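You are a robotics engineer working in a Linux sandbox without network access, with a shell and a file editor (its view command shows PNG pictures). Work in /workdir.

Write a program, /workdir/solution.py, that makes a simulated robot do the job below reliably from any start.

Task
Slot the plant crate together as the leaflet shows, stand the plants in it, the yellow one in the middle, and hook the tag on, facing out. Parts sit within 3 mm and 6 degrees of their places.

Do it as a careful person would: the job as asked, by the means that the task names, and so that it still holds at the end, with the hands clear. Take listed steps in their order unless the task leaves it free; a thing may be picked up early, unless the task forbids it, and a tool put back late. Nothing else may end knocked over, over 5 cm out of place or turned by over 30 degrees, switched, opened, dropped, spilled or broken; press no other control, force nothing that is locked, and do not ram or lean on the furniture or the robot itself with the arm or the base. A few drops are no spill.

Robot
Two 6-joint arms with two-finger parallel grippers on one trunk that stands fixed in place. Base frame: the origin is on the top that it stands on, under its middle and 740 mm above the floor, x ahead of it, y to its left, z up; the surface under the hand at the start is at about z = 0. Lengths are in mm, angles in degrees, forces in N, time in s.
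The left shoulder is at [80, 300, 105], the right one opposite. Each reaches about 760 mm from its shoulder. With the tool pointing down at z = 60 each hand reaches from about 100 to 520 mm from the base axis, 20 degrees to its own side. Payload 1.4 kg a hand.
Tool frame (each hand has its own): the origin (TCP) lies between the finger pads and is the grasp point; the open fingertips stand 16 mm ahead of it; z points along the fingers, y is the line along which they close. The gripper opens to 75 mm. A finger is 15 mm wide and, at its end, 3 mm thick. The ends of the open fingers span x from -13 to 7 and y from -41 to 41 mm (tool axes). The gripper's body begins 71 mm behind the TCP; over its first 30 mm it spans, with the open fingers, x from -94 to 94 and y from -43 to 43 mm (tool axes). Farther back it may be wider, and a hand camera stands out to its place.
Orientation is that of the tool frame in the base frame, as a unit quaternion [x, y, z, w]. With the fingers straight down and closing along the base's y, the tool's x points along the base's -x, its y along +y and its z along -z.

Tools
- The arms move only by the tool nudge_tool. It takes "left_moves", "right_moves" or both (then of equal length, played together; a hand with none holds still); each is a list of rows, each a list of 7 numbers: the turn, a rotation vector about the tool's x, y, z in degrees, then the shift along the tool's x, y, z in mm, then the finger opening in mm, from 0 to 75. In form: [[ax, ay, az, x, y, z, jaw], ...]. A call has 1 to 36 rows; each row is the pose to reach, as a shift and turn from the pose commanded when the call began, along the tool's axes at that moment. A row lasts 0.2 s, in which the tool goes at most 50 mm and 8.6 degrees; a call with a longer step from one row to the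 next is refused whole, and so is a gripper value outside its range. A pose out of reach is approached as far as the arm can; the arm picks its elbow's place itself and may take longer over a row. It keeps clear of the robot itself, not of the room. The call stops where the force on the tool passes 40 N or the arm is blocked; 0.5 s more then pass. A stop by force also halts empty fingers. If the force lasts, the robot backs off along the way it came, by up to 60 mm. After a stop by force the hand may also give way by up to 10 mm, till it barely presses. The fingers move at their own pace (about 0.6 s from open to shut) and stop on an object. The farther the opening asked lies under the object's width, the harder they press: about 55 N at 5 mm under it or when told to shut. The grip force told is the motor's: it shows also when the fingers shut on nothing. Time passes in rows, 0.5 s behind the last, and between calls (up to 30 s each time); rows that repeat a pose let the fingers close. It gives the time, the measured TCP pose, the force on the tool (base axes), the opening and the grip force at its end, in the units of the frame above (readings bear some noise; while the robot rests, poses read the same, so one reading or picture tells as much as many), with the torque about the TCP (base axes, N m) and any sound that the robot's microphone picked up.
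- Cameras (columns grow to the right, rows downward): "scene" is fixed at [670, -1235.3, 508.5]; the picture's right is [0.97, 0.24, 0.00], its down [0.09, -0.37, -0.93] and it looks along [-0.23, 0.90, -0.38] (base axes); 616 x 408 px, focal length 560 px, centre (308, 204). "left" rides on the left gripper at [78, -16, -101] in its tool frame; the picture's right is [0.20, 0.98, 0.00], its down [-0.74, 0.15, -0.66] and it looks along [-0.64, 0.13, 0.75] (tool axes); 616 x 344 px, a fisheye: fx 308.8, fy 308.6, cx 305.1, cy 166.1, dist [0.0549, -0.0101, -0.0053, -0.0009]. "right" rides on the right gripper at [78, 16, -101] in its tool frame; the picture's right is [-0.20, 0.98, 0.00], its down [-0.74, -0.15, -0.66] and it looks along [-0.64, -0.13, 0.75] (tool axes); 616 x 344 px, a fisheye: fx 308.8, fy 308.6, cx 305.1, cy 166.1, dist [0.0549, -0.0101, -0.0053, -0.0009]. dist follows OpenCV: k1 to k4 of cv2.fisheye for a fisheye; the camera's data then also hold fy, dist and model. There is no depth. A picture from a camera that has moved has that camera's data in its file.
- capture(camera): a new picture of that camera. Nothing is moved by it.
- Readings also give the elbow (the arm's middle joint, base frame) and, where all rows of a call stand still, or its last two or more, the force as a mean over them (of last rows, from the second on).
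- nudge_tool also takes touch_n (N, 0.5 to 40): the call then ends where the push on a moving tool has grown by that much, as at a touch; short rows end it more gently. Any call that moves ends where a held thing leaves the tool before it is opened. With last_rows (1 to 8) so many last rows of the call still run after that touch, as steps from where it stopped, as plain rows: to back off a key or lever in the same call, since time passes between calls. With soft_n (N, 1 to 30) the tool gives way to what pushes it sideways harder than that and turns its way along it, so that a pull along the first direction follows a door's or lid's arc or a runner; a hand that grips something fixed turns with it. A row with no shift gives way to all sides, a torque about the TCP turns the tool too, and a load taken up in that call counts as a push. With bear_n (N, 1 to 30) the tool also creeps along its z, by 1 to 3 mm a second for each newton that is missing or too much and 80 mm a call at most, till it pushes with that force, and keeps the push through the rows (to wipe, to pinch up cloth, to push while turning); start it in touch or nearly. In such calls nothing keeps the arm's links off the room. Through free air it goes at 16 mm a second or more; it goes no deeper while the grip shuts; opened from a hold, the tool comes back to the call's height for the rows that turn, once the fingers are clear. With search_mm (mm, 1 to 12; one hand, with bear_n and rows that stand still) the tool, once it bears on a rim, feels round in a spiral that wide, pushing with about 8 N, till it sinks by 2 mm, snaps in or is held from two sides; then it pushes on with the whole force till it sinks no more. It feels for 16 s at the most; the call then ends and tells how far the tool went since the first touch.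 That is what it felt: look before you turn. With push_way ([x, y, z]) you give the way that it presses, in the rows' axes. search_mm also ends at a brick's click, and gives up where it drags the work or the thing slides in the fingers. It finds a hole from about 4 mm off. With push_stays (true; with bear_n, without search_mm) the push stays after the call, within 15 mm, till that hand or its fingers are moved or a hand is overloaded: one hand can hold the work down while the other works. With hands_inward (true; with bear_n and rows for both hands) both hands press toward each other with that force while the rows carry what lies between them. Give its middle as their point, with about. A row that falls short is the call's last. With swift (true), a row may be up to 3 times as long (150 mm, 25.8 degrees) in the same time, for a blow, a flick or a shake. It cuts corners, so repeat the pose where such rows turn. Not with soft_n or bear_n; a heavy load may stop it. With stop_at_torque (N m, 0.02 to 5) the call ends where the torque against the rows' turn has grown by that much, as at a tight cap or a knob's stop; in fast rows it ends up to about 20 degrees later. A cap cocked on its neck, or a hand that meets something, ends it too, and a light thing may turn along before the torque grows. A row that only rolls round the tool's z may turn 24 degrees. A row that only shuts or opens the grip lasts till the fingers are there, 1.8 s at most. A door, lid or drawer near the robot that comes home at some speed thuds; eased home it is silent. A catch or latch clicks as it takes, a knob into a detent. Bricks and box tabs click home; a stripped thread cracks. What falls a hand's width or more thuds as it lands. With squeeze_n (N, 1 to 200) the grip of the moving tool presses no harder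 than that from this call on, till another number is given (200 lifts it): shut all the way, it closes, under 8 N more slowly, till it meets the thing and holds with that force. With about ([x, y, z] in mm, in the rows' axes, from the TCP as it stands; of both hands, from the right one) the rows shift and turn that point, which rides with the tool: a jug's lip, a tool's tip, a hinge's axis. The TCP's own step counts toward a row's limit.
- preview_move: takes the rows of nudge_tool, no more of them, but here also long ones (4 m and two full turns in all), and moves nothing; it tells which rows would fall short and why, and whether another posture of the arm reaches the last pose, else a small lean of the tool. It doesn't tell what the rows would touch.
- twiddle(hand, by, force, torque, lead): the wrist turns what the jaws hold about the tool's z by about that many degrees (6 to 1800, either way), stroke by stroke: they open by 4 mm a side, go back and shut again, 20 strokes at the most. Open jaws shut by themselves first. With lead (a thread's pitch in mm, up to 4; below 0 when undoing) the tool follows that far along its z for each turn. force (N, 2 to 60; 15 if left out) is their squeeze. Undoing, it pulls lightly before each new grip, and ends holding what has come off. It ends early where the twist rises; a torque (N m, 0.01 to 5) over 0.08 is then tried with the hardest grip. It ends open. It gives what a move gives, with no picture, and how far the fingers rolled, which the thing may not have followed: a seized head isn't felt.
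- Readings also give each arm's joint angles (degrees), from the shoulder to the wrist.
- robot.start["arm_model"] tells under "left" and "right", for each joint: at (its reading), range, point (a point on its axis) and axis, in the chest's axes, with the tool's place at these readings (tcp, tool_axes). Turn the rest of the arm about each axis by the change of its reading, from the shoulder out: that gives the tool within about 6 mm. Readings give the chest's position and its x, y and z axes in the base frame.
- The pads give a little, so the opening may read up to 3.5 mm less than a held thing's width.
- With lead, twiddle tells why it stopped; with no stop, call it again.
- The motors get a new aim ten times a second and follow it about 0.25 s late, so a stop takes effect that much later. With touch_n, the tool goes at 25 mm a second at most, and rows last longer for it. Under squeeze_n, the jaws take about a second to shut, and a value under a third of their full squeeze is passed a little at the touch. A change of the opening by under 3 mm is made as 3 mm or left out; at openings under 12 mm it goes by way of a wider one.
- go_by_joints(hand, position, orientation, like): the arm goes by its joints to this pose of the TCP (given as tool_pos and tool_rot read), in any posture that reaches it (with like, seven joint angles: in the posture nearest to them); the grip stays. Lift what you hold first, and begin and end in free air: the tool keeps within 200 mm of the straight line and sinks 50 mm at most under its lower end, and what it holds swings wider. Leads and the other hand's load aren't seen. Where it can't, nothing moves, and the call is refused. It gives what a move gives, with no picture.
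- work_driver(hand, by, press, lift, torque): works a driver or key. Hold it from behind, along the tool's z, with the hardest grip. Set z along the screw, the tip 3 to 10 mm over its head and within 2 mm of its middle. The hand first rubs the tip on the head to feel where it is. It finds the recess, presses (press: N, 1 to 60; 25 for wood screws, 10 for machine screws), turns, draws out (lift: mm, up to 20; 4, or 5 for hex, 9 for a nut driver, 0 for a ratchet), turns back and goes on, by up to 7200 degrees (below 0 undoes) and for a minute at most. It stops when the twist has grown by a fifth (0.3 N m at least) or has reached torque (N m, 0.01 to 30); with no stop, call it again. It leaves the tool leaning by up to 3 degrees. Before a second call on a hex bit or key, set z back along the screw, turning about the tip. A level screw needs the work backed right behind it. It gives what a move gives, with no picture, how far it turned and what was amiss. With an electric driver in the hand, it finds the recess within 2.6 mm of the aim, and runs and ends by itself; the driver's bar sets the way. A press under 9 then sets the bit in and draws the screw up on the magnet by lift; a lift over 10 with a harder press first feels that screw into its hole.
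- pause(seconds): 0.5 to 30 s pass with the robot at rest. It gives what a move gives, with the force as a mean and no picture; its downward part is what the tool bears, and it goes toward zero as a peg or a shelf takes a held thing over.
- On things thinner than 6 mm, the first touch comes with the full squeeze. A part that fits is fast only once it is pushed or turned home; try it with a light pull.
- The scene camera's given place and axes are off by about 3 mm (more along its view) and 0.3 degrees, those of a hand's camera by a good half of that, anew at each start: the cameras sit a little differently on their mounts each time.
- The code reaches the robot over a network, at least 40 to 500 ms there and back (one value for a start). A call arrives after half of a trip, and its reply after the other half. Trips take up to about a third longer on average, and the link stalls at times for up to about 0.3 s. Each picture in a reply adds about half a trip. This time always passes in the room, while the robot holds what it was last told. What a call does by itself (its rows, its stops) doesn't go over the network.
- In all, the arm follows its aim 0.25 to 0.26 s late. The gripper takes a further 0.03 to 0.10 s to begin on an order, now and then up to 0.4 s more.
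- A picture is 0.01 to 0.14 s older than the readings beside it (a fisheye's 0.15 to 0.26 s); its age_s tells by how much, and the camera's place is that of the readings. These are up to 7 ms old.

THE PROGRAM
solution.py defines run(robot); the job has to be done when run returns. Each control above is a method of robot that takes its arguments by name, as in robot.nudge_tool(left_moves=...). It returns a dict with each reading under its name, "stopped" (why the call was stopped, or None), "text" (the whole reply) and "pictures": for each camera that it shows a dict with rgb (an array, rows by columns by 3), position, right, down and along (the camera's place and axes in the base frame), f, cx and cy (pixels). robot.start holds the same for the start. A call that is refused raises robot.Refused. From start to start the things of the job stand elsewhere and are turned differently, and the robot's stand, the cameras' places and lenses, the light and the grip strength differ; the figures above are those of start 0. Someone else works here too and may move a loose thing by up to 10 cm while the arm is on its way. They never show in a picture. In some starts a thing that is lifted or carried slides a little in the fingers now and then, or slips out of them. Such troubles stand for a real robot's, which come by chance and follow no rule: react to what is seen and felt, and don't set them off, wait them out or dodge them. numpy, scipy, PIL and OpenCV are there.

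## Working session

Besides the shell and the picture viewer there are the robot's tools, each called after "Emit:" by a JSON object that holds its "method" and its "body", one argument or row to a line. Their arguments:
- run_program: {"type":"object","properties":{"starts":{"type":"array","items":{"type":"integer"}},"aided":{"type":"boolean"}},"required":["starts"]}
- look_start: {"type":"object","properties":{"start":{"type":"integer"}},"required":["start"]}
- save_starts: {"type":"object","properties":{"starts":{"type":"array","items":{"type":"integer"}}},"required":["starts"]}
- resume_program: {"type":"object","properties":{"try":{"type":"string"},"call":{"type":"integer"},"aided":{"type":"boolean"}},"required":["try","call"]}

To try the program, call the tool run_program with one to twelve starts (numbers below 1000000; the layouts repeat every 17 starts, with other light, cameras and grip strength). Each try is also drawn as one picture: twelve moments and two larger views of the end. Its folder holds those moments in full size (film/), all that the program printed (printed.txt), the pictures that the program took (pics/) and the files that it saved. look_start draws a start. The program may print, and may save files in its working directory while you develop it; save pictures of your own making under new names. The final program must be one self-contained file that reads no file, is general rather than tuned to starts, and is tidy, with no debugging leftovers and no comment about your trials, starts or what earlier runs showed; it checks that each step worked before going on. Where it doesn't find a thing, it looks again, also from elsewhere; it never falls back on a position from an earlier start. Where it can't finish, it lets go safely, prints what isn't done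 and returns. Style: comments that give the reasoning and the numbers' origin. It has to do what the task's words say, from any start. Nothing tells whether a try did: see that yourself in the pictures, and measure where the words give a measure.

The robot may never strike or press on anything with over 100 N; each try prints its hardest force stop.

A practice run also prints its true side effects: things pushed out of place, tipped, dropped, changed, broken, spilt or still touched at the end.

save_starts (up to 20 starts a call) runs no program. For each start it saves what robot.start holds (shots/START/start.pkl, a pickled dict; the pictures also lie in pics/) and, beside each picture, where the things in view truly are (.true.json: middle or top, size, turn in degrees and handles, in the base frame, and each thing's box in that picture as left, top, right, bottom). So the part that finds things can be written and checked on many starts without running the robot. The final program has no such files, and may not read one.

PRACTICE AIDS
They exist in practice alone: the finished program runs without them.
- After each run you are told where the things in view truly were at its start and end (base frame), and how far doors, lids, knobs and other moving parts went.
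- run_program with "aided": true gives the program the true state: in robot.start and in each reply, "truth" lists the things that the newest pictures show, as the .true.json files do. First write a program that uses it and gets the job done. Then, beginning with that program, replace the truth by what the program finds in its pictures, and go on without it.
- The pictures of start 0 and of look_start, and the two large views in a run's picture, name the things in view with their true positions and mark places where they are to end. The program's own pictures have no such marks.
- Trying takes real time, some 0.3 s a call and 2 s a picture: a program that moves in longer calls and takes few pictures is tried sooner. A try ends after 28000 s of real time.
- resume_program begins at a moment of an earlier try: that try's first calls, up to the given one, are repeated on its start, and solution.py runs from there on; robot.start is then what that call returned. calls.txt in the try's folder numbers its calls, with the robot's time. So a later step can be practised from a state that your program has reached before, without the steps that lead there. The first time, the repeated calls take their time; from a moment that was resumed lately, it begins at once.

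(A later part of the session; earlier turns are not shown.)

```bash
cd /workdir && cat src/a_shapes.py src/b_vision.py
```

```text
"""Slot the plant crate together, stand the plants in it and hook the tag on.

The right arm does all of it; the left one stays where it is, clear of the leaflet.
The joint readings are degrees off while the joinery has 0.75 mm of play, so every
fit is made by the hand camera: outlines of the kit's parts are matched to the
picture, and a Kalman filter keeps the arm's errors, the places of the things and
the seat of the held part in the fingers.  Lengths are in mm, angles in degrees.
"""
import itertools
from dataclasses import dataclass

import cv2
import numpy as np
from scipy.optimize import least_squares
from scipy.spatial import ConvexHull, cKDTree
from scipy.spatial.transform import Rotation


class Retry(Exception):
    """The step at hand has to be planned anew."""


class GiveUp(Exception):
    """The job cannot be finished."""


# ---------------------------------------------------------------- poses (4 x 4)

inv = np.linalg.inv
norm = np.linalg.norm
UP = np.array([0., 0., 1.])


def pose(rotation=np.eye(3), position=(0, 0, 0)):
    position = np.asarray(position, float)
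    T = np.zeros(np.broadcast_shapes(rotation.shape[:-2], position.shape[:-1]) + (4, 4))
    T[..., :3, :3], T[..., :3, 3], T[..., 3, 3] = rotation, position, 1
    return T


def turn(vector):
    vector = np.asarray(vector, float)
    matrices = Rotation.from_rotvec(vector.reshape(-1, 3), degrees=True).as_matrix()
    return matrices.reshape(vector.shape + (3,))


def turn_of(T):
    vectors = Rotation.from_matrix(T[..., :3, :3].reshape(-1, 3, 3)).as_rotvec(degrees=True)
    return vectors.reshape(T.shape[:-2] + (3,))


def twist(v):
    """Pose from a shift and a rotation vector."""
    return pose(turn(v[..., 3:]), v[..., :3])


def untwist(T):
    return np.concatenate([T[..., :3, 3], turn_of(T)], -1)


def flat(x=0., y=0., yaw=0., z=0.):
    return pose(turn([0, 0, yaw]), (x, y, z))


def yaw_of(T):
    return np.degrees(np.arctan2(T[1, 0], T[0, 0]))


def shifted(T, shift):
    return pose(position=shift) @ T


def backed(T, distance):
    """The tool pose drawn back along its fingers."""
    return T @ flat(z=-distance)


def aim(position, heading, tilt):
    """Tool pose that closes level, its fingers tilted from straight down toward the heading."""
    return pose(turn([0, 0, heading]) @ turn([0, -tilt, 0]) @ np.diag([-1., 1, -1]), position)


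def apply(T, points):
    return np.asarray(points) @ np.swapaxes(T[..., :3, :3], -1, -2) + T[..., None, :3, 3]


def unit(v):
    return v / (norm(v, axis=-1, keepdims=True) + 1e-12)


# ---------------------------------------------------------------- the kit
# All sizes were measured on the kit with the hand camera.

class Shape:
    """Edge samples to match in pictures, boxes that hide edges, and solids to keep clear of."""

    def __init__(self, is_round=False):
        self.points, self.tangents = np.zeros((0, 3)), np.zeros((0, 3))
        self.line, self.weight = np.zeros(0, int), np.zeros(0)
        self.boxes, self.solids, self.is_round = [], [], is_round

    def add(self, points, tangents, weight=1.):
        self.points = np.vstack([self.points, points])
        self.tangents = np.vstack([self.tangents, tangents])
        self.line = np.r_[self.line, np.full(len(points), self.line.max(initial=0) + 1)]
        self.weight = np.r_[self.weight, np.full(len(points), weight)]

    def edge(self, a, b, weight=1., count=None):
        a, b = np.array(a, float), np.array(b, float)
        length = norm(b - a)
        count = count or max(3, round(length / (1.5 if length < 30 else 3)))
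        end = min(1 / length, .2)  # corners are blurred in the picture
        along = end + (1 - 2 * end) * (np.arange(count) + .5) / count
        self.add(a + along[:, None] * (b - a), np.tile(unit(b - a), (count, 1)), weight)

    def loop(self, corners, z, weight=1., count=None):
        for a, b in zip(corners, np.roll(corners, -1, 0)):
            self.edge((*a, z), (*b, z), weight, count)

    def prism(self, corners, low, high, weight=1., count=None):
        self.loop(corners, low, weight, count)
        self.loop(corners, high, weight, count)
        for corner in corners:
            self.edge((*corner, low), (*corner, high), weight)

    def arc(self, x, z, radius, first=0, last=354, count=60):
        a = np.radians(np.linspace(first, last, count))
        self.add(np.c_[x + radius * np.cos(a), radius * np.sin(a), np.full(count, z)],
                 np.c_[-np.sin(a), np.cos(a), np.zeros(count)])

    def box(self, x0, x1, y0, y1, z0, z1):
        self.boxes.append([[x0, y0, z0], [x1, y1, z1]])

    def solid(self, x, y, length, width, low, high, radius=0.):
        self.solids.append([x, y, (low + high) / 2, length / 2, width / 2, (high - low) / 2, radius])

    def block(self, x, y, length, width, low, high, weight=1.):
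        self.prism(rectangle(x, y, length, width), low, high, weight)
        self.box(x - length / 2, x + length / 2, y - width / 2, y + width / 2, low, high)
        self.solid(x, y, length, width, low, high)

    def skin(self):
        """Points (x, y, z, radius) that stand for the shape while it is carried."""
        x, y, z, dx, dy, dz, radius = self.solids[0]
        if self.is_round:
            plan = [(radius * np.cos(a), radius * np.sin(a)) for a in np.arange(8) * np.pi / 4]
        else:
            plan = itertools.product(np.linspace(-dx, dx, 2 + int(dx / 15)), (-dy, dy))
        return np.array([(x + a, y + b, z + c, 0) for a, b in plan for c in (-dz, 0, dz)])


def rectangle(x, y, length, width):
    return np.array([(-1, -1), (1, -1), (1, 1), (-1, 1)]) * (length / 2, width / 2) + (x, y)


FLOOR_TOP, BOARD_TOP = 20., 8.
MORTISES = [(112, 45, 180), (112, -45, 90), (-112, 45, -90), (-112, -45, 0)]  # x, y, post's yaw
POT_HOLES, POT_HOLE_BOTTOM = (66, 0, -66), 8.
POST_HEIGHT, TENON, SLAT_HEIGHT = 58., 11., 50.
GROOVE_OFFSET = -2.5  # of a groove's middle from the post's, toward the outside of the crate
TAG_ON_STAND = flat(0, -100, 0, 48)


def floor_shape():
    s = Shape()
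    s.block(0, 0, 252, 118, 0, FLOOR_TOP, .3)  # rounded and pale like the table: counts less
    for x, y, _ in MORTISES:
        s.loop(rectangle(x, y, 14.5, 14.5), FLOOR_TOP, count=8)
    for x in POT_HOLES:
        s.arc(x, FLOOR_TOP, 22)
    return s


def post_shape():
    """Origin in the middle of the shoulder; the grooves, 7.5 wide and 6 deep, open to +x and +y."""
    s = Shape()
    h, e, a, b = 11.9, 5.9, GROOVE_OFFSET - 3.75, GROOVE_OFFSET + 3.75
    s.prism(np.array([(-h, -h), (h, -h), (h, a), (e, a), (e, b), (h, b),
                      (h, h), (b, h), (b, e), (a, e), (a, h), (-h, h)]), 0, POST_HEIGHT, count=6)
    for plan in (-h, h, -h, a), (-h, a, -h, h), (-h, e, -h, e), (b, h, b, h):
        s.box(*plan, 0, POST_HEIGHT)
    s.loop(rectangle(0, 0, 13, 13), -TENON, count=8)
    for corner in rectangle(0, 0, 13, 13):
        s.edge((*corner, -TENON), (*corner, 0))
    s.box(-6.5, 6.5, -6.5, 6.5, -TENON, 1)
    s.solid(0, 0, 24, 24, -TENON, POST_HEIGHT)
    return s


def slat_shape(length):
    """Origin in the middle of the lower edge."""
    s = Shape()
    s.block(0, 0, length, 6, 0, SLAT_HEIGHT)
    return s


def pot_shape():
    """Origin under the pot; the outline is the one seen from -x."""
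    s = Shape(is_round=True)
    s.arc(0, 0, 19, 115, 245, 20)
    s.arc(0, 38, 26.5, 105, 255, 20)
    s.arc(0, 50, 26.5, 60, 300, 30)
    for side in (-.2, .98), (-.2, -.98):
        s.edge((*np.multiply(side, 19), 0), (*np.multiply(side, 24), 34), count=20)
        s.edge((*np.multiply(side, 26.5), 38), (*np.multiply(side, 26.5), 50), count=6)
    s.box(-3, 12, -17.5, 17.5, 1, 50)
    s.box(-3, 12, -22, 22, 28, 50)
    s.box(-15, 15, -22, 22, 55, 90)  # the flowers
    s.solid(0, 0, 0, 0, 0, 91, 26.5)
    return s


def tag_shape():
    """Origin under the middle of the hook's bridge; the writing faces -y."""
    s = Shape()
    s.loop(np.array([(-25, -7), (25, -7), (25, -4), (12, -4),
                     (12, 7), (-12, 7), (-12, -4), (-25, -4)]), 3, count=8)
    for y, width, low in (-5.5, 50, -31), (5.5, 24, -12):  # the plate and the hook's leg
        s.loop(rectangle(0, y, width, 3), low, count=8)
        for corner in rectangle(0, y, width, 3):
            s.edge((*corner, low), (*corner, 3))
        s.box(-width / 2, width / 2, y - 1.5, y + 1.5, low, 3)
    s.box(-12, 12, -7, 7, 0, 3)
    s.solid(0, 0, 50, 14, -31, 3)
    return s


POST_SOCKETS = [flat(x, -110, yaw, 20) for x, yaw in ((-78, 0), (-26, 90), (26, 90), (78, 0))]
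LONG_HOLDERS = [flat(0, y, 0, BOARD_TOP) for y in (60, 120)]
END_HOLDERS = [flat(x, -20, 0, BOARD_TOP) for x in (-58, 58)]


def rack_shape():
    """The board that holds the timber."""
    s = Shape()
    s.block(0, 0, 240, 300, 0, BOARD_TOP, .4)
    s.block(0, -110, 210, 40, BOARD_TOP, 20, .5)
    for holders, length in (LONG_HOLDERS, 140), (END_HOLDERS, 50):
        for holder, side in itertools.product(holders, (-7.6, 7.6)):
            s.block(holder[0, 3], holder[1, 3] + side, length, 8.2, BOARD_TOP, 19.5, .3)
    return s


def tray_shape():
    """The board that holds the plants, with the tag's stand."""
    s = Shape()
    s.block(0, 0, 240, 300, 0, BOARD_TOP, .4)
    s.block(*TAG_ON_STAND[:2, 3], 80, 6, BOARD_TOP, TAG_ON_STAND[2, 3])
    return s


@dataclass(eq=False)
class Kind:
    """How one kind of part is taken and fitted."""
    name: str
    shape: Shape
    width: float       # between the fingers
    opening: float     # of the fingers on the way in
    release: float     # of the fingers when letting go
    squeeze: float     # N
    grasps: list       # (tool pose on the part, cost)
    yaws: tuple        # turns that leave the part looking the same
    run_in: float      # the fingers are clear of the part this far back along the tool
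    lift: float        # the part is free of its holder this far up
    entry: float       # the part meets the rim of its seat this far above home
    foot: float        # height on the part of the face that meets the rim
    play: tuple        # at the rim: along x, along y, and half the length that has to go in
    doubt: tuple       # how far the camera may misjudge x, y and yaw


def grasps(x, z, headings, tilts, best):
    """The camera sees most of the work at the best tilt, so others cost a little."""
    return [(aim((x, 0, z), h, t), abs(t - best) / 10) for h in headings for t in tilts]


POST = Kind('post', post_shape(), 24, 44, 38, 200,
            grasps(0, 44, (0, 90, 180, 270), range(5, 50, 5), 15), (0,),
            45, 25, TENON, -TENON, (.75, .75, 0), (.6, .3, 0))
LONG = Kind('long slat', slat_shape(210), 6, 30, 22, 200,
            grasps(-62, 42, (0,), range(5, 40, 5), 15), (0, 180),
            40, 25, POST_HEIGHT, 0, (.9, .75, 105), (.6, .3, .2))
END = Kind('end slat', slat_shape(76), 6, 30, 20, 200,
           grasps(0, 42, (0,), range(5, 55, 5), 15), (0, 180),
           40, 25, POST_HEIGHT, 0, (.9, .75, 38), (.7, .3, .3))
# A plant is taken by the band under its rim, and gently.
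POT = Kind('plant', pot_shape(), 53, 75, 62, 10,
           [(aim((-3, 0, 55 - t / 7), 0, t), abs(t - 20) / 10) for t in range(10, 70, 5)],
           tuple(range(0, 360, 15)), 70, 25, 12, 0, (2.5, 2.5, 0), (1, 1, 0))
TAG = Kind('tag', tag_shape(), 14, 34, 22, 15,
           grasps(-3, 0, (0, 180), range(20, 60, 5), 25), (0,),
           35, 45, 12, -12, (6, 1, 12), (0, .5, .5))


class Piece:
    """A shape and its pose on the thing that bears it."""

    def __init__(self, shape, at=np.eye(4), kind=None):
        self.shape, self.at, self.kind = shape, at, kind


class Thing:
    """Pieces that stand level and move together; slot is their place in the filter's state."""

    def __init__(self, name, slot, pieces):
        self.name, self.slot, self.pieces = name, slot, pieces
        self.z, self.known = 0., False

    def of(self, kind):
        return [p for p in self.pieces if p.kind is kind]


# ---------------------------------------------------------------- pictures

# The hand camera on the tool, from the robot's description; the filter finds the rest.
CAMERA = pose(Rotation.from_matrix([[-.203, -.7405, -.643], [.979, -.1535, -.133],
                                    [0, -.655, .754]]).as_matrix(), (77.6, 16, -101.1))
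# Corners of a finger in the tool frame; y counts outward from its pad.
FINGER = np.array([(4, 0, 16.5), (-4, 0, 16.5), (4, 2, 16.5), (3, 9, -7.5), (-17, 0, -3),
                   (3, 25, -46), (-45, 1, -35), (4, 25, -68), (4, 0, -68), (-60, 1, -55)], float)
DIRECTIONS = 8  # edge directions told apart in a search


class View:
    """One picture of the hand camera, with the gripper masked out."""

    def __init__(self, picture, opening):
        axes = np.array([picture['right'], picture['down'], picture['along']], float).T
        self.read_pose = pose(Rotation.from_matrix(axes).as_matrix(), picture['position'])
        self.focal = np.array([picture['f'], picture['fy']])
        self.centre = np.array([picture['cx'], picture['cy']])
        self.lens = np.r_[np.asarray(picture['dist'])[::-1], 1]
        self.rgb = np.ascontiguousarray(picture['rgb'])
        self.image = cv2.GaussianBlur(self.rgb.astype(np.float32), (0, 0), .6)
        self.size = np.array(self.rgb.shape[1::-1])
        self.maps = {}
        free = np.ones(self.rgb.shape[:2], np.uint8)
        fingers = [(FINGER + (0, opening / 2, 0)) * (1, side, 1) for side in (-1, 1)]
        solids = [f[part] for f in fingers for part in (np.r_[0:5], np.r_[0, 3:10])]
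        solids.append([(x, y, z) for x in (8, -60) for y in (-55, 55) for z in (-64, -90)])
        for corners in solids:
            outline = self.project(apply(inv(CAMERA), corners)).astype(np.int32)
            cv2.fillConvexPoly(free, cv2.convexHull(outline), 0)
        self.free = cv2.erode(free, np.ones((11, 11), np.uint8))

    def bend(self, angle):
        return angle * np.polyval(self.lens, angle * angle)

    def project(self, points):
        r = np.hypot(points[..., 0], points[..., 1]) + 1e-9
        angle = np.minimum(np.arctan2(r, points[..., 2]), 1.5)
        return self.centre + self.focal * points[..., :2] * (self.bend(angle) / r)[..., None]

    def rays(self, pixels):
        d = (pixels - self.centre) / self.focal
        table = np.linspace(0, 1.4, 300)
        angle = np.interp(norm(d, axis=-1, keepdims=True), self.bend(table), table)
        return np.concatenate([unit(d) * np.sin(angle), np.cos(angle)], -1)

    def cells(self, pixels, margin=3):
        """Row, column and whether the room shows there."""
        inside = ((pixels > margin) & (pixels < self.size - 1 - margin)).all(-1)
        column, row = np.moveaxis(np.clip(np.rint(pixels).astype(int), 0, self.size - 1), -1, 0)
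        return row, column, inside & (self.free[row, column] > 0)

    def edge_maps(self, blur):
        """How much each pixel looks like an edge in each direction, 0 to 1, spread by blur pixels."""
        if blur not in self.maps:
            image = np.sqrt(self.image + 8) * 2  # evens out the grain between dark and bright
            gx, gy = cv2.Sobel(image, cv2.CV_32F, 1, 0), cv2.Sobel(image, cv2.CV_32F, 0, 1)
            angles = np.arange(DIRECTIONS) * np.pi / DIRECTIONS
            across = np.array([contrast(gy * np.cos(a) - gx * np.sin(a)) for a in angles], np.float32)
            maps = np.clip((across - 2 * np.roll(across, DIRECTIONS // 2, 0)) / 6, 0, 1) * self.free
            square = np.ones((2 * blur + 1,) * 2, np.uint8)
            self.maps[blur] = np.array([cv2.GaussianBlur(cv2.dilate(m, square), (0, 0), .6 * blur)
                                        for m in maps])
        return self.maps[blur]

    def direction(self, points, tangents):
        d = self.project(points + tangents) - self.project(points)
        return np.rint(np.arctan2(d[..., 1], d[..., 0]) / np.pi * DIRECTIONS).astype(int) % DIRECTIONS


def contrast(step):
    """Size of a step in red, green and blue; a change of hue counts double."""
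    return np.sqrt(step.mean(-1) ** 2 + 4 * step.var(-1))


def facing(shape, T):
    """The pose T in the camera frame, a round shape turned so that its outline is the one seen."""
    if not shape.is_round:
        return T
    x, y, _ = inv(T)[:3, 3]
    return T @ flat(yaw=np.degrees(np.arctan2(-y, -x)))


def hidden(points, bodies):
    """Whether the sight line to each point (camera frame) passes through a box of the bodies."""
    result = np.zeros(len(points), bool)
    for shape, T in bodies:
        back = inv(T)
        ray = points @ back[:3, :3].T
        ray[np.abs(ray) < 1e-9] = 1e-9
        boxes = np.array(shape.boxes, float) + [[.05], [-.05]] - back[:3, 3]
        a, b = boxes[:, 0] / ray[:, None], boxes[:, 1] / ray[:, None]
        enter, leave = np.minimum(a, b).max(2), np.maximum(a, b).min(2)
        result |= ((enter < leave) & (enter < 1) & (leave > 0)).any(1)
    return result


class Samples:
    """The edge samples of some pieces, posed at T in the camera frame, that the picture can show."""

    def __init__(self, view, pieces, T, others):
        bodies = [(p.shape, T @ p.at) for p in pieces] + others
        bodies = [(shape, facing(shape, B)) for shape, B in bodies]
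        points = np.vstack([apply(B, s.points) for s, B in bodies])
        tangents = np.vstack([s.tangents @ B[:3, :3].T for s, B in bodies])
        owner = np.concatenate([np.full(len(s.line), i) for i, (s, _) in enumerate(bodies)])
        line = np.concatenate([s.line for s, _ in bodies]) + 1000 * owner
        weight = np.concatenate([s.weight for s, _ in bodies])
        pixels = view.project(points)
        along = view.project(points + .5 * tangents) - pixels
        end_on = norm(along, axis=1) * norm(points, axis=1) < .1 * view.focal[0]
        k = np.flatnonzero(view.cells(pixels)[2] & (points[:, 2] > 5) & ~end_on)
        k = k[~hidden(points[k], bodies)]
        # Two edges that run side by side under 2.5 pixels apart blur into one: leave both out.
        a, b = k[cKDTree(pixels[k]).query_pairs(6, output_type='ndarray')].T
        along, apart = unit(along), pixels[a] - pixels[b]
        gap = np.abs(apart[:, 0] * along[a, 1] - apart[:, 1] * along[a, 0])
        clash = (line[a] != line[b]) & (np.abs((along[a] * along[b]).sum(1)) > .9) & (gap > .4) & (gap < 2.5)
        k = np.setdiff1d(k[owner[k] < len(pieces)], np.r_[a[clash], b[clash]])
        self.points, self.tangents = apply(inv(T), points[k]), tangents[k] @ T[:3, :3]
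        self.owner, self.line, self.weight = owner[k], line[k], weight[k]
        self.pixels, self.along = pixels[k], along[k]


def find_edges(view, samples, reach):
    """For each sample: its normal, how far along it the picture has an edge, and how strong."""
    pixels, along, line = samples.pixels, samples.along, samples.line
    normal = along[:, ::-1] * (-1, 1)
    s = np.arange(-reach - 1, reach + 1.01, .5)
    grid = (pixels[:, None, None] + s[:, None, None] * normal[:, None, None]
            + np.array([-1, 0, 1])[:, None] * along[:, None, None])
    grid = grid.reshape(len(pixels), -1, 2).astype(np.float32)
    profile = cv2.remap(view.image, grid, None, cv2.INTER_CUBIC, borderMode=cv2.BORDER_REPLICATE)
    profile = profile.reshape(len(pixels), len(s), 3, 3).mean(2)
    step, s = profile[:, 2:] - profile[:, :-2], s[1:-1]
    total, count = step.copy(), np.ones((len(pixels), 1, 1))
    for j in 1, 2:  # neighbours on the same edge vote together, against the wood's grain
        same = ((line[j:] == line[:-j]) & (norm(pixels[j:] - pixels[:-j], axis=1) < 9))[:, None, None]
        total[j:] += step[:-j] * same
        total[:-j] += step[j:] * same
        count[j:] += same
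        count[:-j] += same
    size = contrast(total / count) * 8 / np.sqrt(np.abs(profile.mean((1, 2))) + 8)[:, None]
    peak = (size[:, 1:-1] >= size[:, :-2]) & (size[:, 1:-1] > size[:, 2:])
    score = np.where(peak, np.sqrt(size[:, 1:-1]) * np.exp(-.5 * (s[1:-1] / (.6 * reach)) ** 2), 0)
    i, j = np.arange(len(pixels)), score.argmax(1) + 1
    before, top, after = size[i, j - 1], size[i, j], size[i, j + 1]
    offset = s[j] + .25 * (before - after) / np.minimum(before - 2 * top + after, -1e-6)
    return normal, np.clip(offset, -reach - 1, reach + 1), np.where(score.max(1) > 0, top, 0)


@dataclass
class Match:
    T: np.ndarray            # pose in the camera frame
    covariance: np.ndarray   # of a twist in its own axes
    samples: Samples
    found: np.ndarray        # which samples lie on an edge of the picture

    @property
    def seen(self):
        return self.samples.weight.sum()

    @property
    def share(self):
        return (self.samples.weight * self.found).sum() / (self.seen + 5)


def fit(view, pieces, expected, spread, others, start=None, reaches=(7, 4, 3, 2, 2)):
    """Pull the pieces' outline onto the picture's edges, against a prior pose of that covariance."""
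    T, prior = expected if start is None else start, inv(spread)
    for reach in reaches:
        samples = Samples(view, pieces, T, others)
        if len(samples.line) < 12:
            return Match(T, spread, samples, np.zeros(len(samples.line), bool))
        normal, offset, strength = find_edges(view, samples, reach)
        target = samples.pixels + normal * offset[:, None]
        trust = samples.weight * np.clip((strength - 1) / 5, 0, 1)
        for _ in range(3):
            points = apply(T, samples.points)
            pixels = view.project(points)
            miss = ((target - pixels) * normal).sum(1)
            slope = 10 * ((view.project(points + .1 * T[:3, :3].T[:, None]) - pixels) * normal).sum(2).T
            J = np.c_[slope, np.radians(np.cross(samples.points, slope))]
            weighted = J.T * trust / (1 + (4 * miss / reach) ** 2) ** 2
            covariance = inv(weighted @ J + prior)
            T = T @ twist(covariance @ (weighted @ miss - prior @ untwist(inv(expected) @ T)))
    return Match(T, covariance, samples, (np.abs(miss) < 1) & (strength > 2.5))


def likely_poses(view, samples, expected, spread, rng, count=3):
    """The best few of many poses drawn from the prior, scored on the blurred edge maps."""
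    k = rng.choice(len(samples.line), 150, p=samples.weight / samples.weight.sum())
    direction = view.direction(apply(expected, samples.points[k]), samples.tangents[k] @ expected[:3, :3].T)
    poses = expected @ twist(1.6 * rng.normal(size=(4000, 6)) @ np.linalg.cholesky(spread).T)
    pixels = view.project(apply(poses, samples.points[k]))
    row, column, shows = view.cells(pixels, 0)
    score = np.where(shows, view.edge_maps(2)[direction, row, column], .25).mean(1)
    best = []
    for _ in range(count):
        i = score.argmax()
        best.append(poses[i])
        score[np.abs(pixels[:, :15] - pixels[i, :15]).mean((1, 2)) < 2.5] = -1
    return best


def track(view, pieces, expected, spread, others, rng):
    """Fit from the expected pose and, unless that is plainly right, from other likely ones."""
    match = fit(view, pieces, expected, spread, others)
    samples = Samples(view, pieces, expected, others)
    if match.share < .85 and len(samples.line) >= 12:
        for start in likely_poses(view, samples, expected, spread, rng):
            other = fit(view, pieces, expected, spread, others, start)
            if other.share > match.share + .02:
                match = other
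    return match
```

```bash
cd /workdir && cat src/c_arm.py
```

```text
# ---------------------------------------------------------------- the arm

JOINTS = [0, 1, 3, 4, 5, 6]  # the third of the seven readings belongs to no joint


class Arm:
    """Kinematics of the right arm; every method also takes stacks of joint angles or poses."""

    def __init__(self, start):
        model = start['arm_model']['right']
        chest = pose(np.array(start['chest axes'], float).T, start['chest position'])
        self.at, self.range = np.array(model['at'])[JOINTS], np.array(model['range'])[JOINTS]
        self.points = apply(chest, np.array(model['point'])[JOINTS])
        self.axes = unit(np.array(model['axis'])[JOINTS] @ chest[:3, :3].T)
        self.cross = np.array([np.cross(np.eye(3), axis) for axis in self.axes])
        self.tool = chest @ pose(Rotation.from_matrix(np.array(model['tool_axes']).T).as_matrix(), model['tcp'])
        self.base = self.points[0] * (1, 1, 0)

    def links(self, q):
        a = np.radians(q - self.at)[..., None, None]
        R = np.eye(3) + np.sin(a) * self.cross + (1 - np.cos(a)) * (self.cross @ self.cross)
        M = pose(R, self.points - (R @ self.points[..., None])[..., 0])
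        for i in range(1, 6):
            M[..., i, :, :] = M[..., i - 1, :, :] @ M[..., i, :, :]
        return M

    def forward(self, q):
        return self.links(q)[..., 5, :, :] @ self.tool

    def inverse(self, T, q=None):
        """Joint angles, elbow up, by damped least squares; NaN where the arm is too short."""
        if q is None:
            wrist = (T @ (-45, 0, -165, 1))[..., :3] - self.base  # where the last two axes meet
            bearing = np.degrees(np.arctan2(wrist[..., 1], wrist[..., 0]))
            roll = (bearing - np.degrees(np.arctan2(-T[..., 0, 1], T[..., 1, 1])) + 180) % 360 - 180
            q = np.stack(np.broadcast_arrays(bearing, 10, 95, 55, 90, roll), -1)
        q = np.broadcast_to(q, T.shape[:-2] + (6,))
        for _ in range(30):
            M = self.links(q)
            tool = M[..., 5, :, :] @ self.tool
            error = np.concatenate([(T - tool)[..., :3, 3], 200 * np.radians(turn_of(T @ inv(tool)))], -1)
            if np.abs(error).max() < .01:
                break
            axes = (M[..., :3, :3] @ self.axes[..., None])[..., 0]
            points = (M[..., :3, :3] @ self.points[..., None])[..., 0] + M[..., :3, 3]
            J = np.concatenate([np.cross(axes, tool[..., None, :3, 3] - points), 200 * axes], -1)
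            step = np.degrees(np.linalg.solve(J @ np.swapaxes(J, -1, -2) + 10 * np.eye(6), J @ error[..., None]))[..., 0]
            q = q + step / np.maximum(1, np.abs(step).max(-1, keepdims=True) / 25)
        return np.where(np.abs(error).max(-1, keepdims=True) < .1, q, np.nan)

    def room(self, q):
        """Degrees left to the nearest joint limit; the elbow counts as ending 15 short of straight."""
        low = self.range[:, 0] + (0, 0, 13, 0, 0, 0)
        return np.nan_to_num(np.minimum(q - low, self.range[:, 1] - q).min(-1), nan=-90)

    def bearing(self, point):
        x, y = (point - self.base)[:2]
        return np.degrees(np.arctan2(y, x))

    def around(self, bearing, radius, z):
        return self.base + turn([0, 0, bearing]) @ (radius, 0, z)


class Belief:
    """Kalman filter over everything that the readings get wrong or do not tell."""
    OFFSET = slice(0, 6)   # true minus read joint angles; drifts slowly with the posture
    SLOP = slice(6, 12)    # backlash and reading noise; new after every move
    MOUNT = slice(12, 18)  # the camera on its bracket
    GRIP = slice(18, 24)   # the held part in the fingers, in tool axes
    THINGS = 24            # then x, y and yaw of each thing

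    def __init__(self, arm, q, things):
        self.arm, self.q, self.grasp = arm, q, np.eye(4)
        self.x = np.zeros(self.THINGS + 3 * things)
        self.P = np.eye(len(self.x))
        # The first joint's offset only turns the whole map, so it can stay near zero.
        self.reset(self.OFFSET, 0, (.2, 1.5, 1.5, 2.5, 3, 3))
        self.reset(self.MOUNT, 0, (1.3, 1.3, 1.8, .15, .15, .15))
        self.moved(q)

    def reset(self, slot, value, spread):
        self.x[slot], self.P[slot, :], self.P[:, slot] = value, 0, 0
        self.loosen(slot, spread)

    def loosen(self, slot, spread):
        self.P[slot, slot] += np.diag(np.square(spread))

    def moved(self, q):
        way = np.abs(q - self.q)
        self.loosen(self.OFFSET, np.sqrt(np.r_[.0005 * way[0], np.full(5, .001 * way[1:].sum())]))
        self.reset(self.SLOP, 0, (.15, .1, .1, .15, .15, .15))
        self.q = q

    @property
    def offset(self):
        return self.x[self.OFFSET]

    def tool(self, x=None):
        x = self.x if x is None else x
        return self.arm.forward(self.q + x[..., self.OFFSET] + x[..., self.SLOP])

    def camera(self, x=None):
        x = self.x if x is None else x
        return self.tool(x) @ CAMERA @ twist(x[..., self.MOUNT])

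    def in_hand(self, x=None):
        x = self.x if x is None else x
        return twist(x[..., self.GRIP]) @ self.grasp

    def place(self, thing, x=None):
        s = (self.x if x is None else x)[..., thing.slot]
        return pose(turn(s[..., 2:] * UP), s * (1, 1, 0) + thing.z * UP)

    def expect(self, where):
        """Pose in the camera frame of what lies at where(x), its slope in x, and its covariance."""
        states = self.x + .01 * np.vstack([np.zeros(len(self.x)), np.eye(len(self.x))])
        T = inv(self.camera(states)) @ where(states)
        slope = untwist(inv(T[0]) @ T[1:]).T / .01
        return T[0], slope, slope @ self.P @ slope.T + np.diag(np.square([.05] * 3 + [.03] * 3))

    def update(self, expected, slope, spread, match):
        gain = self.P @ slope.T @ inv(spread)
        self.x = self.x + gain @ untwist(inv(expected) @ match.T)
        self.P = self.P - gain @ (spread - match.covariance) @ gain.T
        self.P = (self.P + self.P.T) / 2


class Hand:
    """Moves the right hand.  Poses given to it are true ones; the command is kept in read terms."""
    # Enough to take up the friction and backlash of the joints that a descent leaves still.
    # Sideways, the swings of the first and the fifth joint nearly cancel at the fingers.
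    DITHER = np.array([-.9, 0, 0, 0, -1.5, -1.5])

    def __init__(self, robot, things):
        self.robot, self.arm = robot, Arm(robot.start)
        self.belief = Belief(self.arm, self.arm.at, things)
        self.note(robot.start)
        self.command, self.jaw = self.belief.q, self.width
        self.lag = np.zeros(6)  # command minus joint angles at the end of an eased approach

    def note(self, reply):
        read = pose(Rotation.from_quat(reply['right_tool_rot']).as_matrix(), reply['right_tool_pos'])
        self.belief.moved(self.refined(read, np.array(reply['right_joint angles'])[JOINTS]))
        self.width = reply['right_width']

    def refined(self, read, q):
        """Poses are read more finely than joint angles."""
        better = self.arm.inverse(read, q)
        return q if np.isnan(better).any() else better

    def look(self):
        view = View(self.robot.capture(camera='right')['pictures']['right'], self.width)
        self.belief.q = self.refined(view.read_pose @ inv(CAMERA), self.belief.q)
        return view

    def joints(self, T):
        """Readings at which the tool truly is at T."""
        return self.arm.inverse(T) - self.belief.offset

    def play(self, path, jaw=None, **options):
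        """One row for each set of joint angles, and one more so that the arm is at rest for a picture."""
        if (self.arm.room(np.array(path)) < -1).any():
            raise Retry('a pose is out of reach')
        self.jaw = self.jaw if jaw is None else jaw
        path = list(path) + [path[-1]]
        for first in range(0, len(path), 36):
            part = np.array(path[first:first + 36])
            steps = untwist(inv(self.arm.forward(self.command)) @ self.arm.forward(part))
            rows = np.c_[steps[:, 3:], steps[:, :3], np.full(len(part), self.jaw)]
            reply = self.robot.nudge_tool(right_moves=rows.tolist(), **options)
            self.note(reply)
            if reply['stopped'] or 'out of reach' in reply['text']:
                self.command = self.belief.q  # the command stays about where the tool got to
                raise Retry('the arm stopped: %s' % (reply['stopped'] or 'out of reach'))
            self.command = part[-1]

    def rows(self, knots, pace=35.):
        """Joint angles along straight runs from the command through the knots, pace mm a row at most."""
        path, last = [], self.command
        for knot in knots:
            fine = self.arm.forward(np.linspace(last, knot, 21))
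            steps = untwist(inv(fine[:-1]) @ fine[1:])
            count = 20 * max(norm(steps[:, :3], axis=1).max() / pace, norm(steps[:, 3:], axis=1).max() / 7.5)
            path += list(np.linspace(last, knot, int(count) + 2)[1:])
            last = knot
        return path

    def slide(self, shift, pace=8., **options):
        """Straight on by a true shift, whatever the command is ahead of the tool."""
        T = self.arm.forward(self.command + self.belief.offset)
        count = int(norm(shift) / pace) + 1
        self.play(self.joints(shifted(T, np.linspace(0, shift, count + 1)[1:])), **options)

    def ease(self, T, away, lead=()):
        """Come in straight from T + away, each joint from the same side every time.

        The joints stick and slip by over a millimetre in small moves, but such an approach
        ends at the same lag behind the command to about 0.3 mm, and the lag can be learnt.
        """
        far = norm(away)
        distances = np.r_[np.arange(far, 14, -7), np.arange(14, -1, -2)]
        line = self.joints(shifted(T, distances[:, None] * unit(away))) + self.lag
        if np.isnan(line).any():
            raise Retry('a pose is out of reach')
        swing = [line[0] + share * self.DITHER for share in (0, 1, 1, .66, .33)]
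        self.play(self.rows([*lead, line[0]], 20) + swing + list(line))

    def learn(self, reached, gain=1.):
        """Take the lag from the true pose in which the last eased approach ended."""
        self.lag = self.lag + gain * (self.command - self.joints(reached) - self.lag)

    def set_jaw(self, opening, **options):
        self.play([self.command] * 2, opening, **options)

    def relax(self):
        """Take the spring out of the soft joints, so that nothing jumps when the fingers open."""
        self.play(self.rows([self.belief.q], 8))


# ---------------------------------------------------------------- keeping clear

# Points on a finger (x, y outward from the pad, z, radius), then the body, camera and wrist.
FINGER_SKIN = np.array([(x, y, z, 1) for z, plan in {
    15: ((5, 1), (-6, 1)), 0: ((5, 1), (4, 6), (-15, 1)), -15: ((5, 1), (4, 12), (-27, 1)),
    -30: ((5, 1), (4, 18), (-20, 10), (-41, 1)), -46: ((4, 1), (4, 25), (-30, 14), (-64, 2)),
    -60: ((4, 25), (-45, 18), (-90, 4))}.items() for x, y in plan], float)
BODY_SKIN = np.array([(x, y, -86, 15) for x in (-10, -45, -80) for y in (-28, 28)]
                     + [(88, 18, -113, 24), (45, 10, -122, 12), (-45, 0, -125, 38), (-45, 0, -165, 42)], float)
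# The trunk's foot, neck and leaning pole, as solids (x, y, z, half sizes, radius).
TRUNK = [(5, 0, 22, 0, 0, 23, 50), (5, 0, 75, 0, 0, 30, 30)] + [
    (-20 * i, 0, 100 + 55 * i, 0, 0, 28, 28) for i in range(1, 6)]
CRUISE = 92.  # the lowest point of hand and load travels this high: over the posts, which are 78
OWN_ROOM = 400.  # the hand starts within this radius of its base, so nothing tall stands there


def skin(opening, load=None):
    finger = FINGER_SKIN + (0, opening / 2, 0, 0)
    return np.vstack([finger, finger * (1, -1, 1, 1), BODY_SKIN] + ([] if load is None else [load]))


def lowest(T, points):
    return (apply(T, points[:, :3])[..., 2] - points[:, 3]).min(-1)


class Space:
    """The solids on the table, inside a fence round the work: the leaflet stands just outside it."""

    def __init__(self, arm, bodies, without=()):
        self.arm = arm
        self.solids = [(np.eye(4), np.array(s, float)) for s in TRUNK]
        corners = [arm.around(a, OWN_ROOM, 0) for a in range(0, 360, 10)]
        for piece, T in bodies:
            corners += list(apply(T, piece.shape.skin()[:, :3]))
            if piece not in without:
                self.solids += [(inv(T), np.array(s)) for s in piece.shape.solids]
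        self.fence = ConvexHull(np.array(corners)[:, :2]).equations

    def gaps(self, T, points, ground=0.):
        """Distance of the hand at the poses T from each solid, from the fence and from the ground."""
        P, radius = apply(T, points[:, :3]).astype(np.float32), points[:, 3].astype(np.float32)
        gaps = []
        for back, s in self.solids:
            d = np.abs(apply(back.astype(np.float32), P) - s[:3].astype(np.float32)) - s[3:6].astype(np.float32)
            side = np.hypot(*np.maximum(d[..., :2], 0).T).T + np.minimum(d[..., :2].max(-1), 0) - s[6]
            gap = np.hypot(np.maximum(side, 0), np.maximum(d[..., 2], 0)) + np.minimum(np.maximum(side, d[..., 2]), 0)
            gaps.append((gap - radius).min(-1))
        # The leaflet leans back, so the fence may do so too.
        outside = (P[..., :2] @ self.fence[:, :2].T + self.fence[:, 2]).max(-1) - .25 * P[..., 2]
        gaps.append((25 - outside - radius).min(-1))
        gaps.append((P[..., 2] - radius).min(-1) - ground)
        return np.stack(gaps, -1)

    def cost(self, T, points, offset):
        """How cramped the poses T are, for the hand and for the joints; infinite where they fail."""
        room = self.arm.room(self.arm.inverse(T) - offset)
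        cost = np.full(room.shape, np.inf)
        able = room > 2.5
        if able.any():
            gaps = self.gaps(T[able], points)
            cost[able] = (np.maximum(9 - room[able], 0) ** 2 / 5 + (np.maximum(12 - gaps, 0) ** 2).sum(-1) / 10
                          + np.where(gaps.min(-1) < 1, np.inf, 0))
        return cost

    def above(self, T, points, offset):
        """The nearest pose at cruising height; the wrist only gets there leaning outward or drawn in."""
        if lowest(T, points) >= CRUISE and self.arm.room(self.arm.inverse(T) - offset) > 2.5:
            return T
        out = turn([0, 0, self.arm.bearing(T[:3, 3])])
        ways = np.array(list(itertools.product(range(0, 35, 5), (0, 20, 45, 80, 130, 200), (0, 22))))
        poses = pose(turn(-ways[:, :1] * out[:, 1]) @ T[:3, :3], T[:3, 3] - ways[:, 1:2] * out[:, 0])
        poses[:, 2, 3] += np.maximum(CRUISE - lowest(poses, points), 0) + ways[:, 2]
        cost = self.cost(poses, points, offset) + ways @ (.3, .08, .08)
        if np.isinf(cost.min()):
            raise Retry('no way up to cruising height')
        return poses[cost.argmin()]

    def route(self, start, end, points, offset, rng, ground=0.):
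        """Knots of a way in joint space: straight if that is clear, else the best of random detours."""
        ends = self.arm.forward(np.array([start, end]) + offset)
        tight = self.gaps(ends, points, ground)
        share = np.linspace(0, 1, 9)[1:, None]

        def cost(vias):
            knots = np.concatenate([np.tile(start, (len(vias), 1, 1)), vias, np.tile(end, (len(vias), 1, 1))], 1)
            q = (knots[:, :-1, None] * (1 - share) + knots[:, 1:, None] * share).reshape(len(vias), -1, 6)
            T = self.arm.forward(q + offset)
            # 18 mm of air are wanted, less only near an end that is tighter itself.
            distance = norm(T[..., None, :3, 3] - ends[:, :3, 3], axis=-1)[..., None]
            wanted = np.minimum(18, (tight - 2 + .1 * distance).min(-2))
            short = np.maximum(wanted - self.gaps(T, points, ground), 0).max(-1)
            strain = (short ** 2).mean(1) + 10 * (np.maximum(1.5 - self.arm.room(q), 0) ** 2).mean(1)
            return strain, strain + .01 * norm(np.diff(knots, axis=1), axis=2).sum(1)

        best = np.linspace(start, end, 4)[1:3]
        strain, least = cost(best[None])
        if strain[0] < .3:
            return [end]
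        size = min(norm(end - start) / 40 + .3, 1.5) * np.array([5, 10, 10, 10, 8, 10])
        for scale in 1, 1, .7, .5, .3, .2:
            common = rng.normal(size=(24, 1, 6))
            vias = best + scale * size * (.8 * common + .6 * rng.normal(size=(24, 2, 6)))
            total = cost(vias)[1]
            if total.min() < least:
                best, least = vias[total.argmin()], total.min()
        return [*best, end]
```

```bash
cd /workdir && cat src/d_search.py
```

```text
# ---------------------------------------------------------------- finding things

def level_camera(belief, shots):
    """Joint offsets from a sweep: both sight lines to a feature share a plane with the camera's way."""
    sift, matcher = cv2.SIFT_create(700), cv2.BFMatcher()
    features = [sift.detectAndCompute(cv2.cvtColor(v.rgb, cv2.COLOR_RGB2GRAY), v.free) for v, _ in shots]
    pairs = []
    for i, ((keys_a, a), (keys_b, b)) in enumerate(zip(features, features[1:])):
        if len(keys_a) > 10 and len(keys_b) > 10:
            good = [m for m, n in matcher.knnMatch(a, b, k=2) if m.distance < .7 * n.distance]
            if len(good) > 10:
                pairs.append((i, shots[i][0].rays(np.array([keys_a[m.queryIdx].pt for m in good])),
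                              shots[i + 1][0].rays(np.array([keys_b[m.trainIdx].pt for m in good]))))
    q = np.array([q for _, q in shots])
    mean, spread = belief.offset.copy(), np.sqrt(np.diag(belief.P)[belief.OFFSET])

    def misses(offset):
        C = belief.arm.forward(q + offset) @ CAMERA
        result = [(offset - mean) / spread]
        for i, a, b in pairs:
            way, a, b = C[i + 1, :3, 3] - C[i, :3, 3], a @ C[i, :3, :3].T, b @ C[i + 1, :3, :3].T
            angle = np.degrees((unit(np.cross(way, a)) * b).sum(1))
            # False matches are capped, and a pair counts as 3 readings good to 0.1 degrees,
            # because all its features share the noise of the joint readings.
            result.append(.4 * np.arctan(angle / .4) / .1 * np.sqrt(3 / len(a)))
        return np.concatenate(result)

    result = least_squares(misses, mean)
    belief.reset(belief.OFFSET, result.x, np.full(6, .15))
    belief.P[belief.OFFSET, belief.OFFSET] += inv(result.jac.T @ result.jac)


class Plan:
    """Pictures laid over each other on a grid, as seen from above at a chosen height."""
    STEP = 4.

    def __init__(self, shots, centre, reach):
        self.shots = shots
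        ticks = np.arange(-reach, reach + 1, self.STEP)
        self.grid = np.stack(np.meshgrid(centre[0] + ticks, centre[1] + ticks, [0.], indexing='ij'), -1)[:, :, 0]

    def layer(self, z, read, unseen):
        """Mean over the pictures of read(view, camera rotation, points, row, column)."""
        total, count = .2 * unseen, .2
        for view, camera in self.shots:
            points = apply(inv(camera), self.grid + z * UP).astype(np.float32)
            row, column, shows = view.cells(view.project(points))
            weight = shows * np.minimum(1, (300 / norm(points, axis=-1)) ** 2)  # near pictures are sharper
            total, count = total + weight * read(view, camera[:3, :3], points, row, column), count + weight
        return (total / count).astype(np.float32)

    def edges(self, z):
        angles = np.arange(DIRECTIONS) * np.pi / DIRECTIONS
        tangents = np.c_[np.cos(angles), np.sin(angles), 0 * angles]
        return self.layer(z, lambda view, R, points, row, column: view.edge_maps(1)[
            view.direction(points, (tangents @ R)[:, None, None].astype(np.float32)), row, column], .1)

    def colour(self, z, mask):
        return self.layer(z, lambda view, R, points, row, column: cv2.GaussianBlur(
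            mask(*np.moveaxis(view.image, -1, 0)).astype(np.float32), (0, 0), 2)[row, column], .3)

    def peaks(self, score, count):
        """Grid cells of the highest scores, 20 mm apart at least."""
        score = score.copy()
        for _ in range(count):
            cell = np.unravel_index(score.argmax(), score.shape)
            yield cell
            score[norm(self.grid - self.grid[cell], axis=-1) < 20] = -np.inf

    def outlines(self, pieces):
        """Likely x, y, yaw of the pieces, by sliding their upper edges over the grid at every turn."""
        rows = []
        for piece in pieces:
            shape = piece.shape
            points, tangents = apply(piece.at, shape.points), shape.tangents @ piece.at[:3, :3].T
            upper = (np.abs(tangents[:, 2]) < .1) & (shape.points[:, 2] > shape.points[:, 2].min() + 1)
            if not shape.is_round:
                rows.append(np.c_[points, np.arctan2(tangents[:, 1], tangents[:, 0]), shape.weight][upper])
        rows = np.vstack(rows)
        total = np.cumsum(np.sqrt(rows[:, 4]))
        x, y, z, angle, _ = rows[np.searchsorted(total, np.linspace(0, total[-1] * .999, 220))].T
        z = 2 * np.rint(z / 2)
        pad, size = int(np.hypot(x, y).max() / self.STEP) + 2, len(self.grid)
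        layers = {h: np.pad(self.edges(h), ((0, 0), (pad, pad), (pad, pad)), constant_values=.1)
                  for h in np.unique(z)}
        best, best_yaw = np.zeros((size, size)), np.zeros((size, size))
        for yaw in range(-180, 180, 3):
            cells = np.rint(apply(flat(yaw=yaw), np.c_[x, y, z]) / self.STEP).astype(int) + pad
            directions = np.rint((angle + np.radians(yaw)) / np.pi * DIRECTIONS).astype(int) % DIRECTIONS
            score = np.zeros((size, size), np.float32)
            for (i, j, _), h, d in zip(cells, z, directions):
                score += layers[h][d, i:i + size, j:j + size]
            best_yaw[score > best] = yaw
            best = np.maximum(best, score)
        return [(*self.grid[cell][:2], best_yaw[cell]) for cell in self.peaks(best, 5)]

    def plants(self, blossom):
        """Likely places of plants: blossom 80 mm over the table with terracotta under it."""
        score = self.colour(80, blossom) * (self.colour(20, terracotta) + .1) * (self.colour(45, terracotta) + .1)
        score = cv2.GaussianBlur(score, (0, 0), 2)
        return [(*self.grid[cell][:2], 0) for cell in self.peaks(score, 10) if score[cell] > .05]


# Ratios of the channels, so that they hold in any light; pale wood has blue above half its green.
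def pink(r, g, b):
    return (r > 2 * g) & (b > g) & (r > 1.3 * b) & (r > 30)


def yellow(r, g, b):
    return (b < .38 * g) & (g > .58 * r) & (r > g) & (r > 50)


def terracotta(r, g, b):
    return (g > .3 * r) & (g < .62 * r) & (b < .9 * g) & (r > 30)
```

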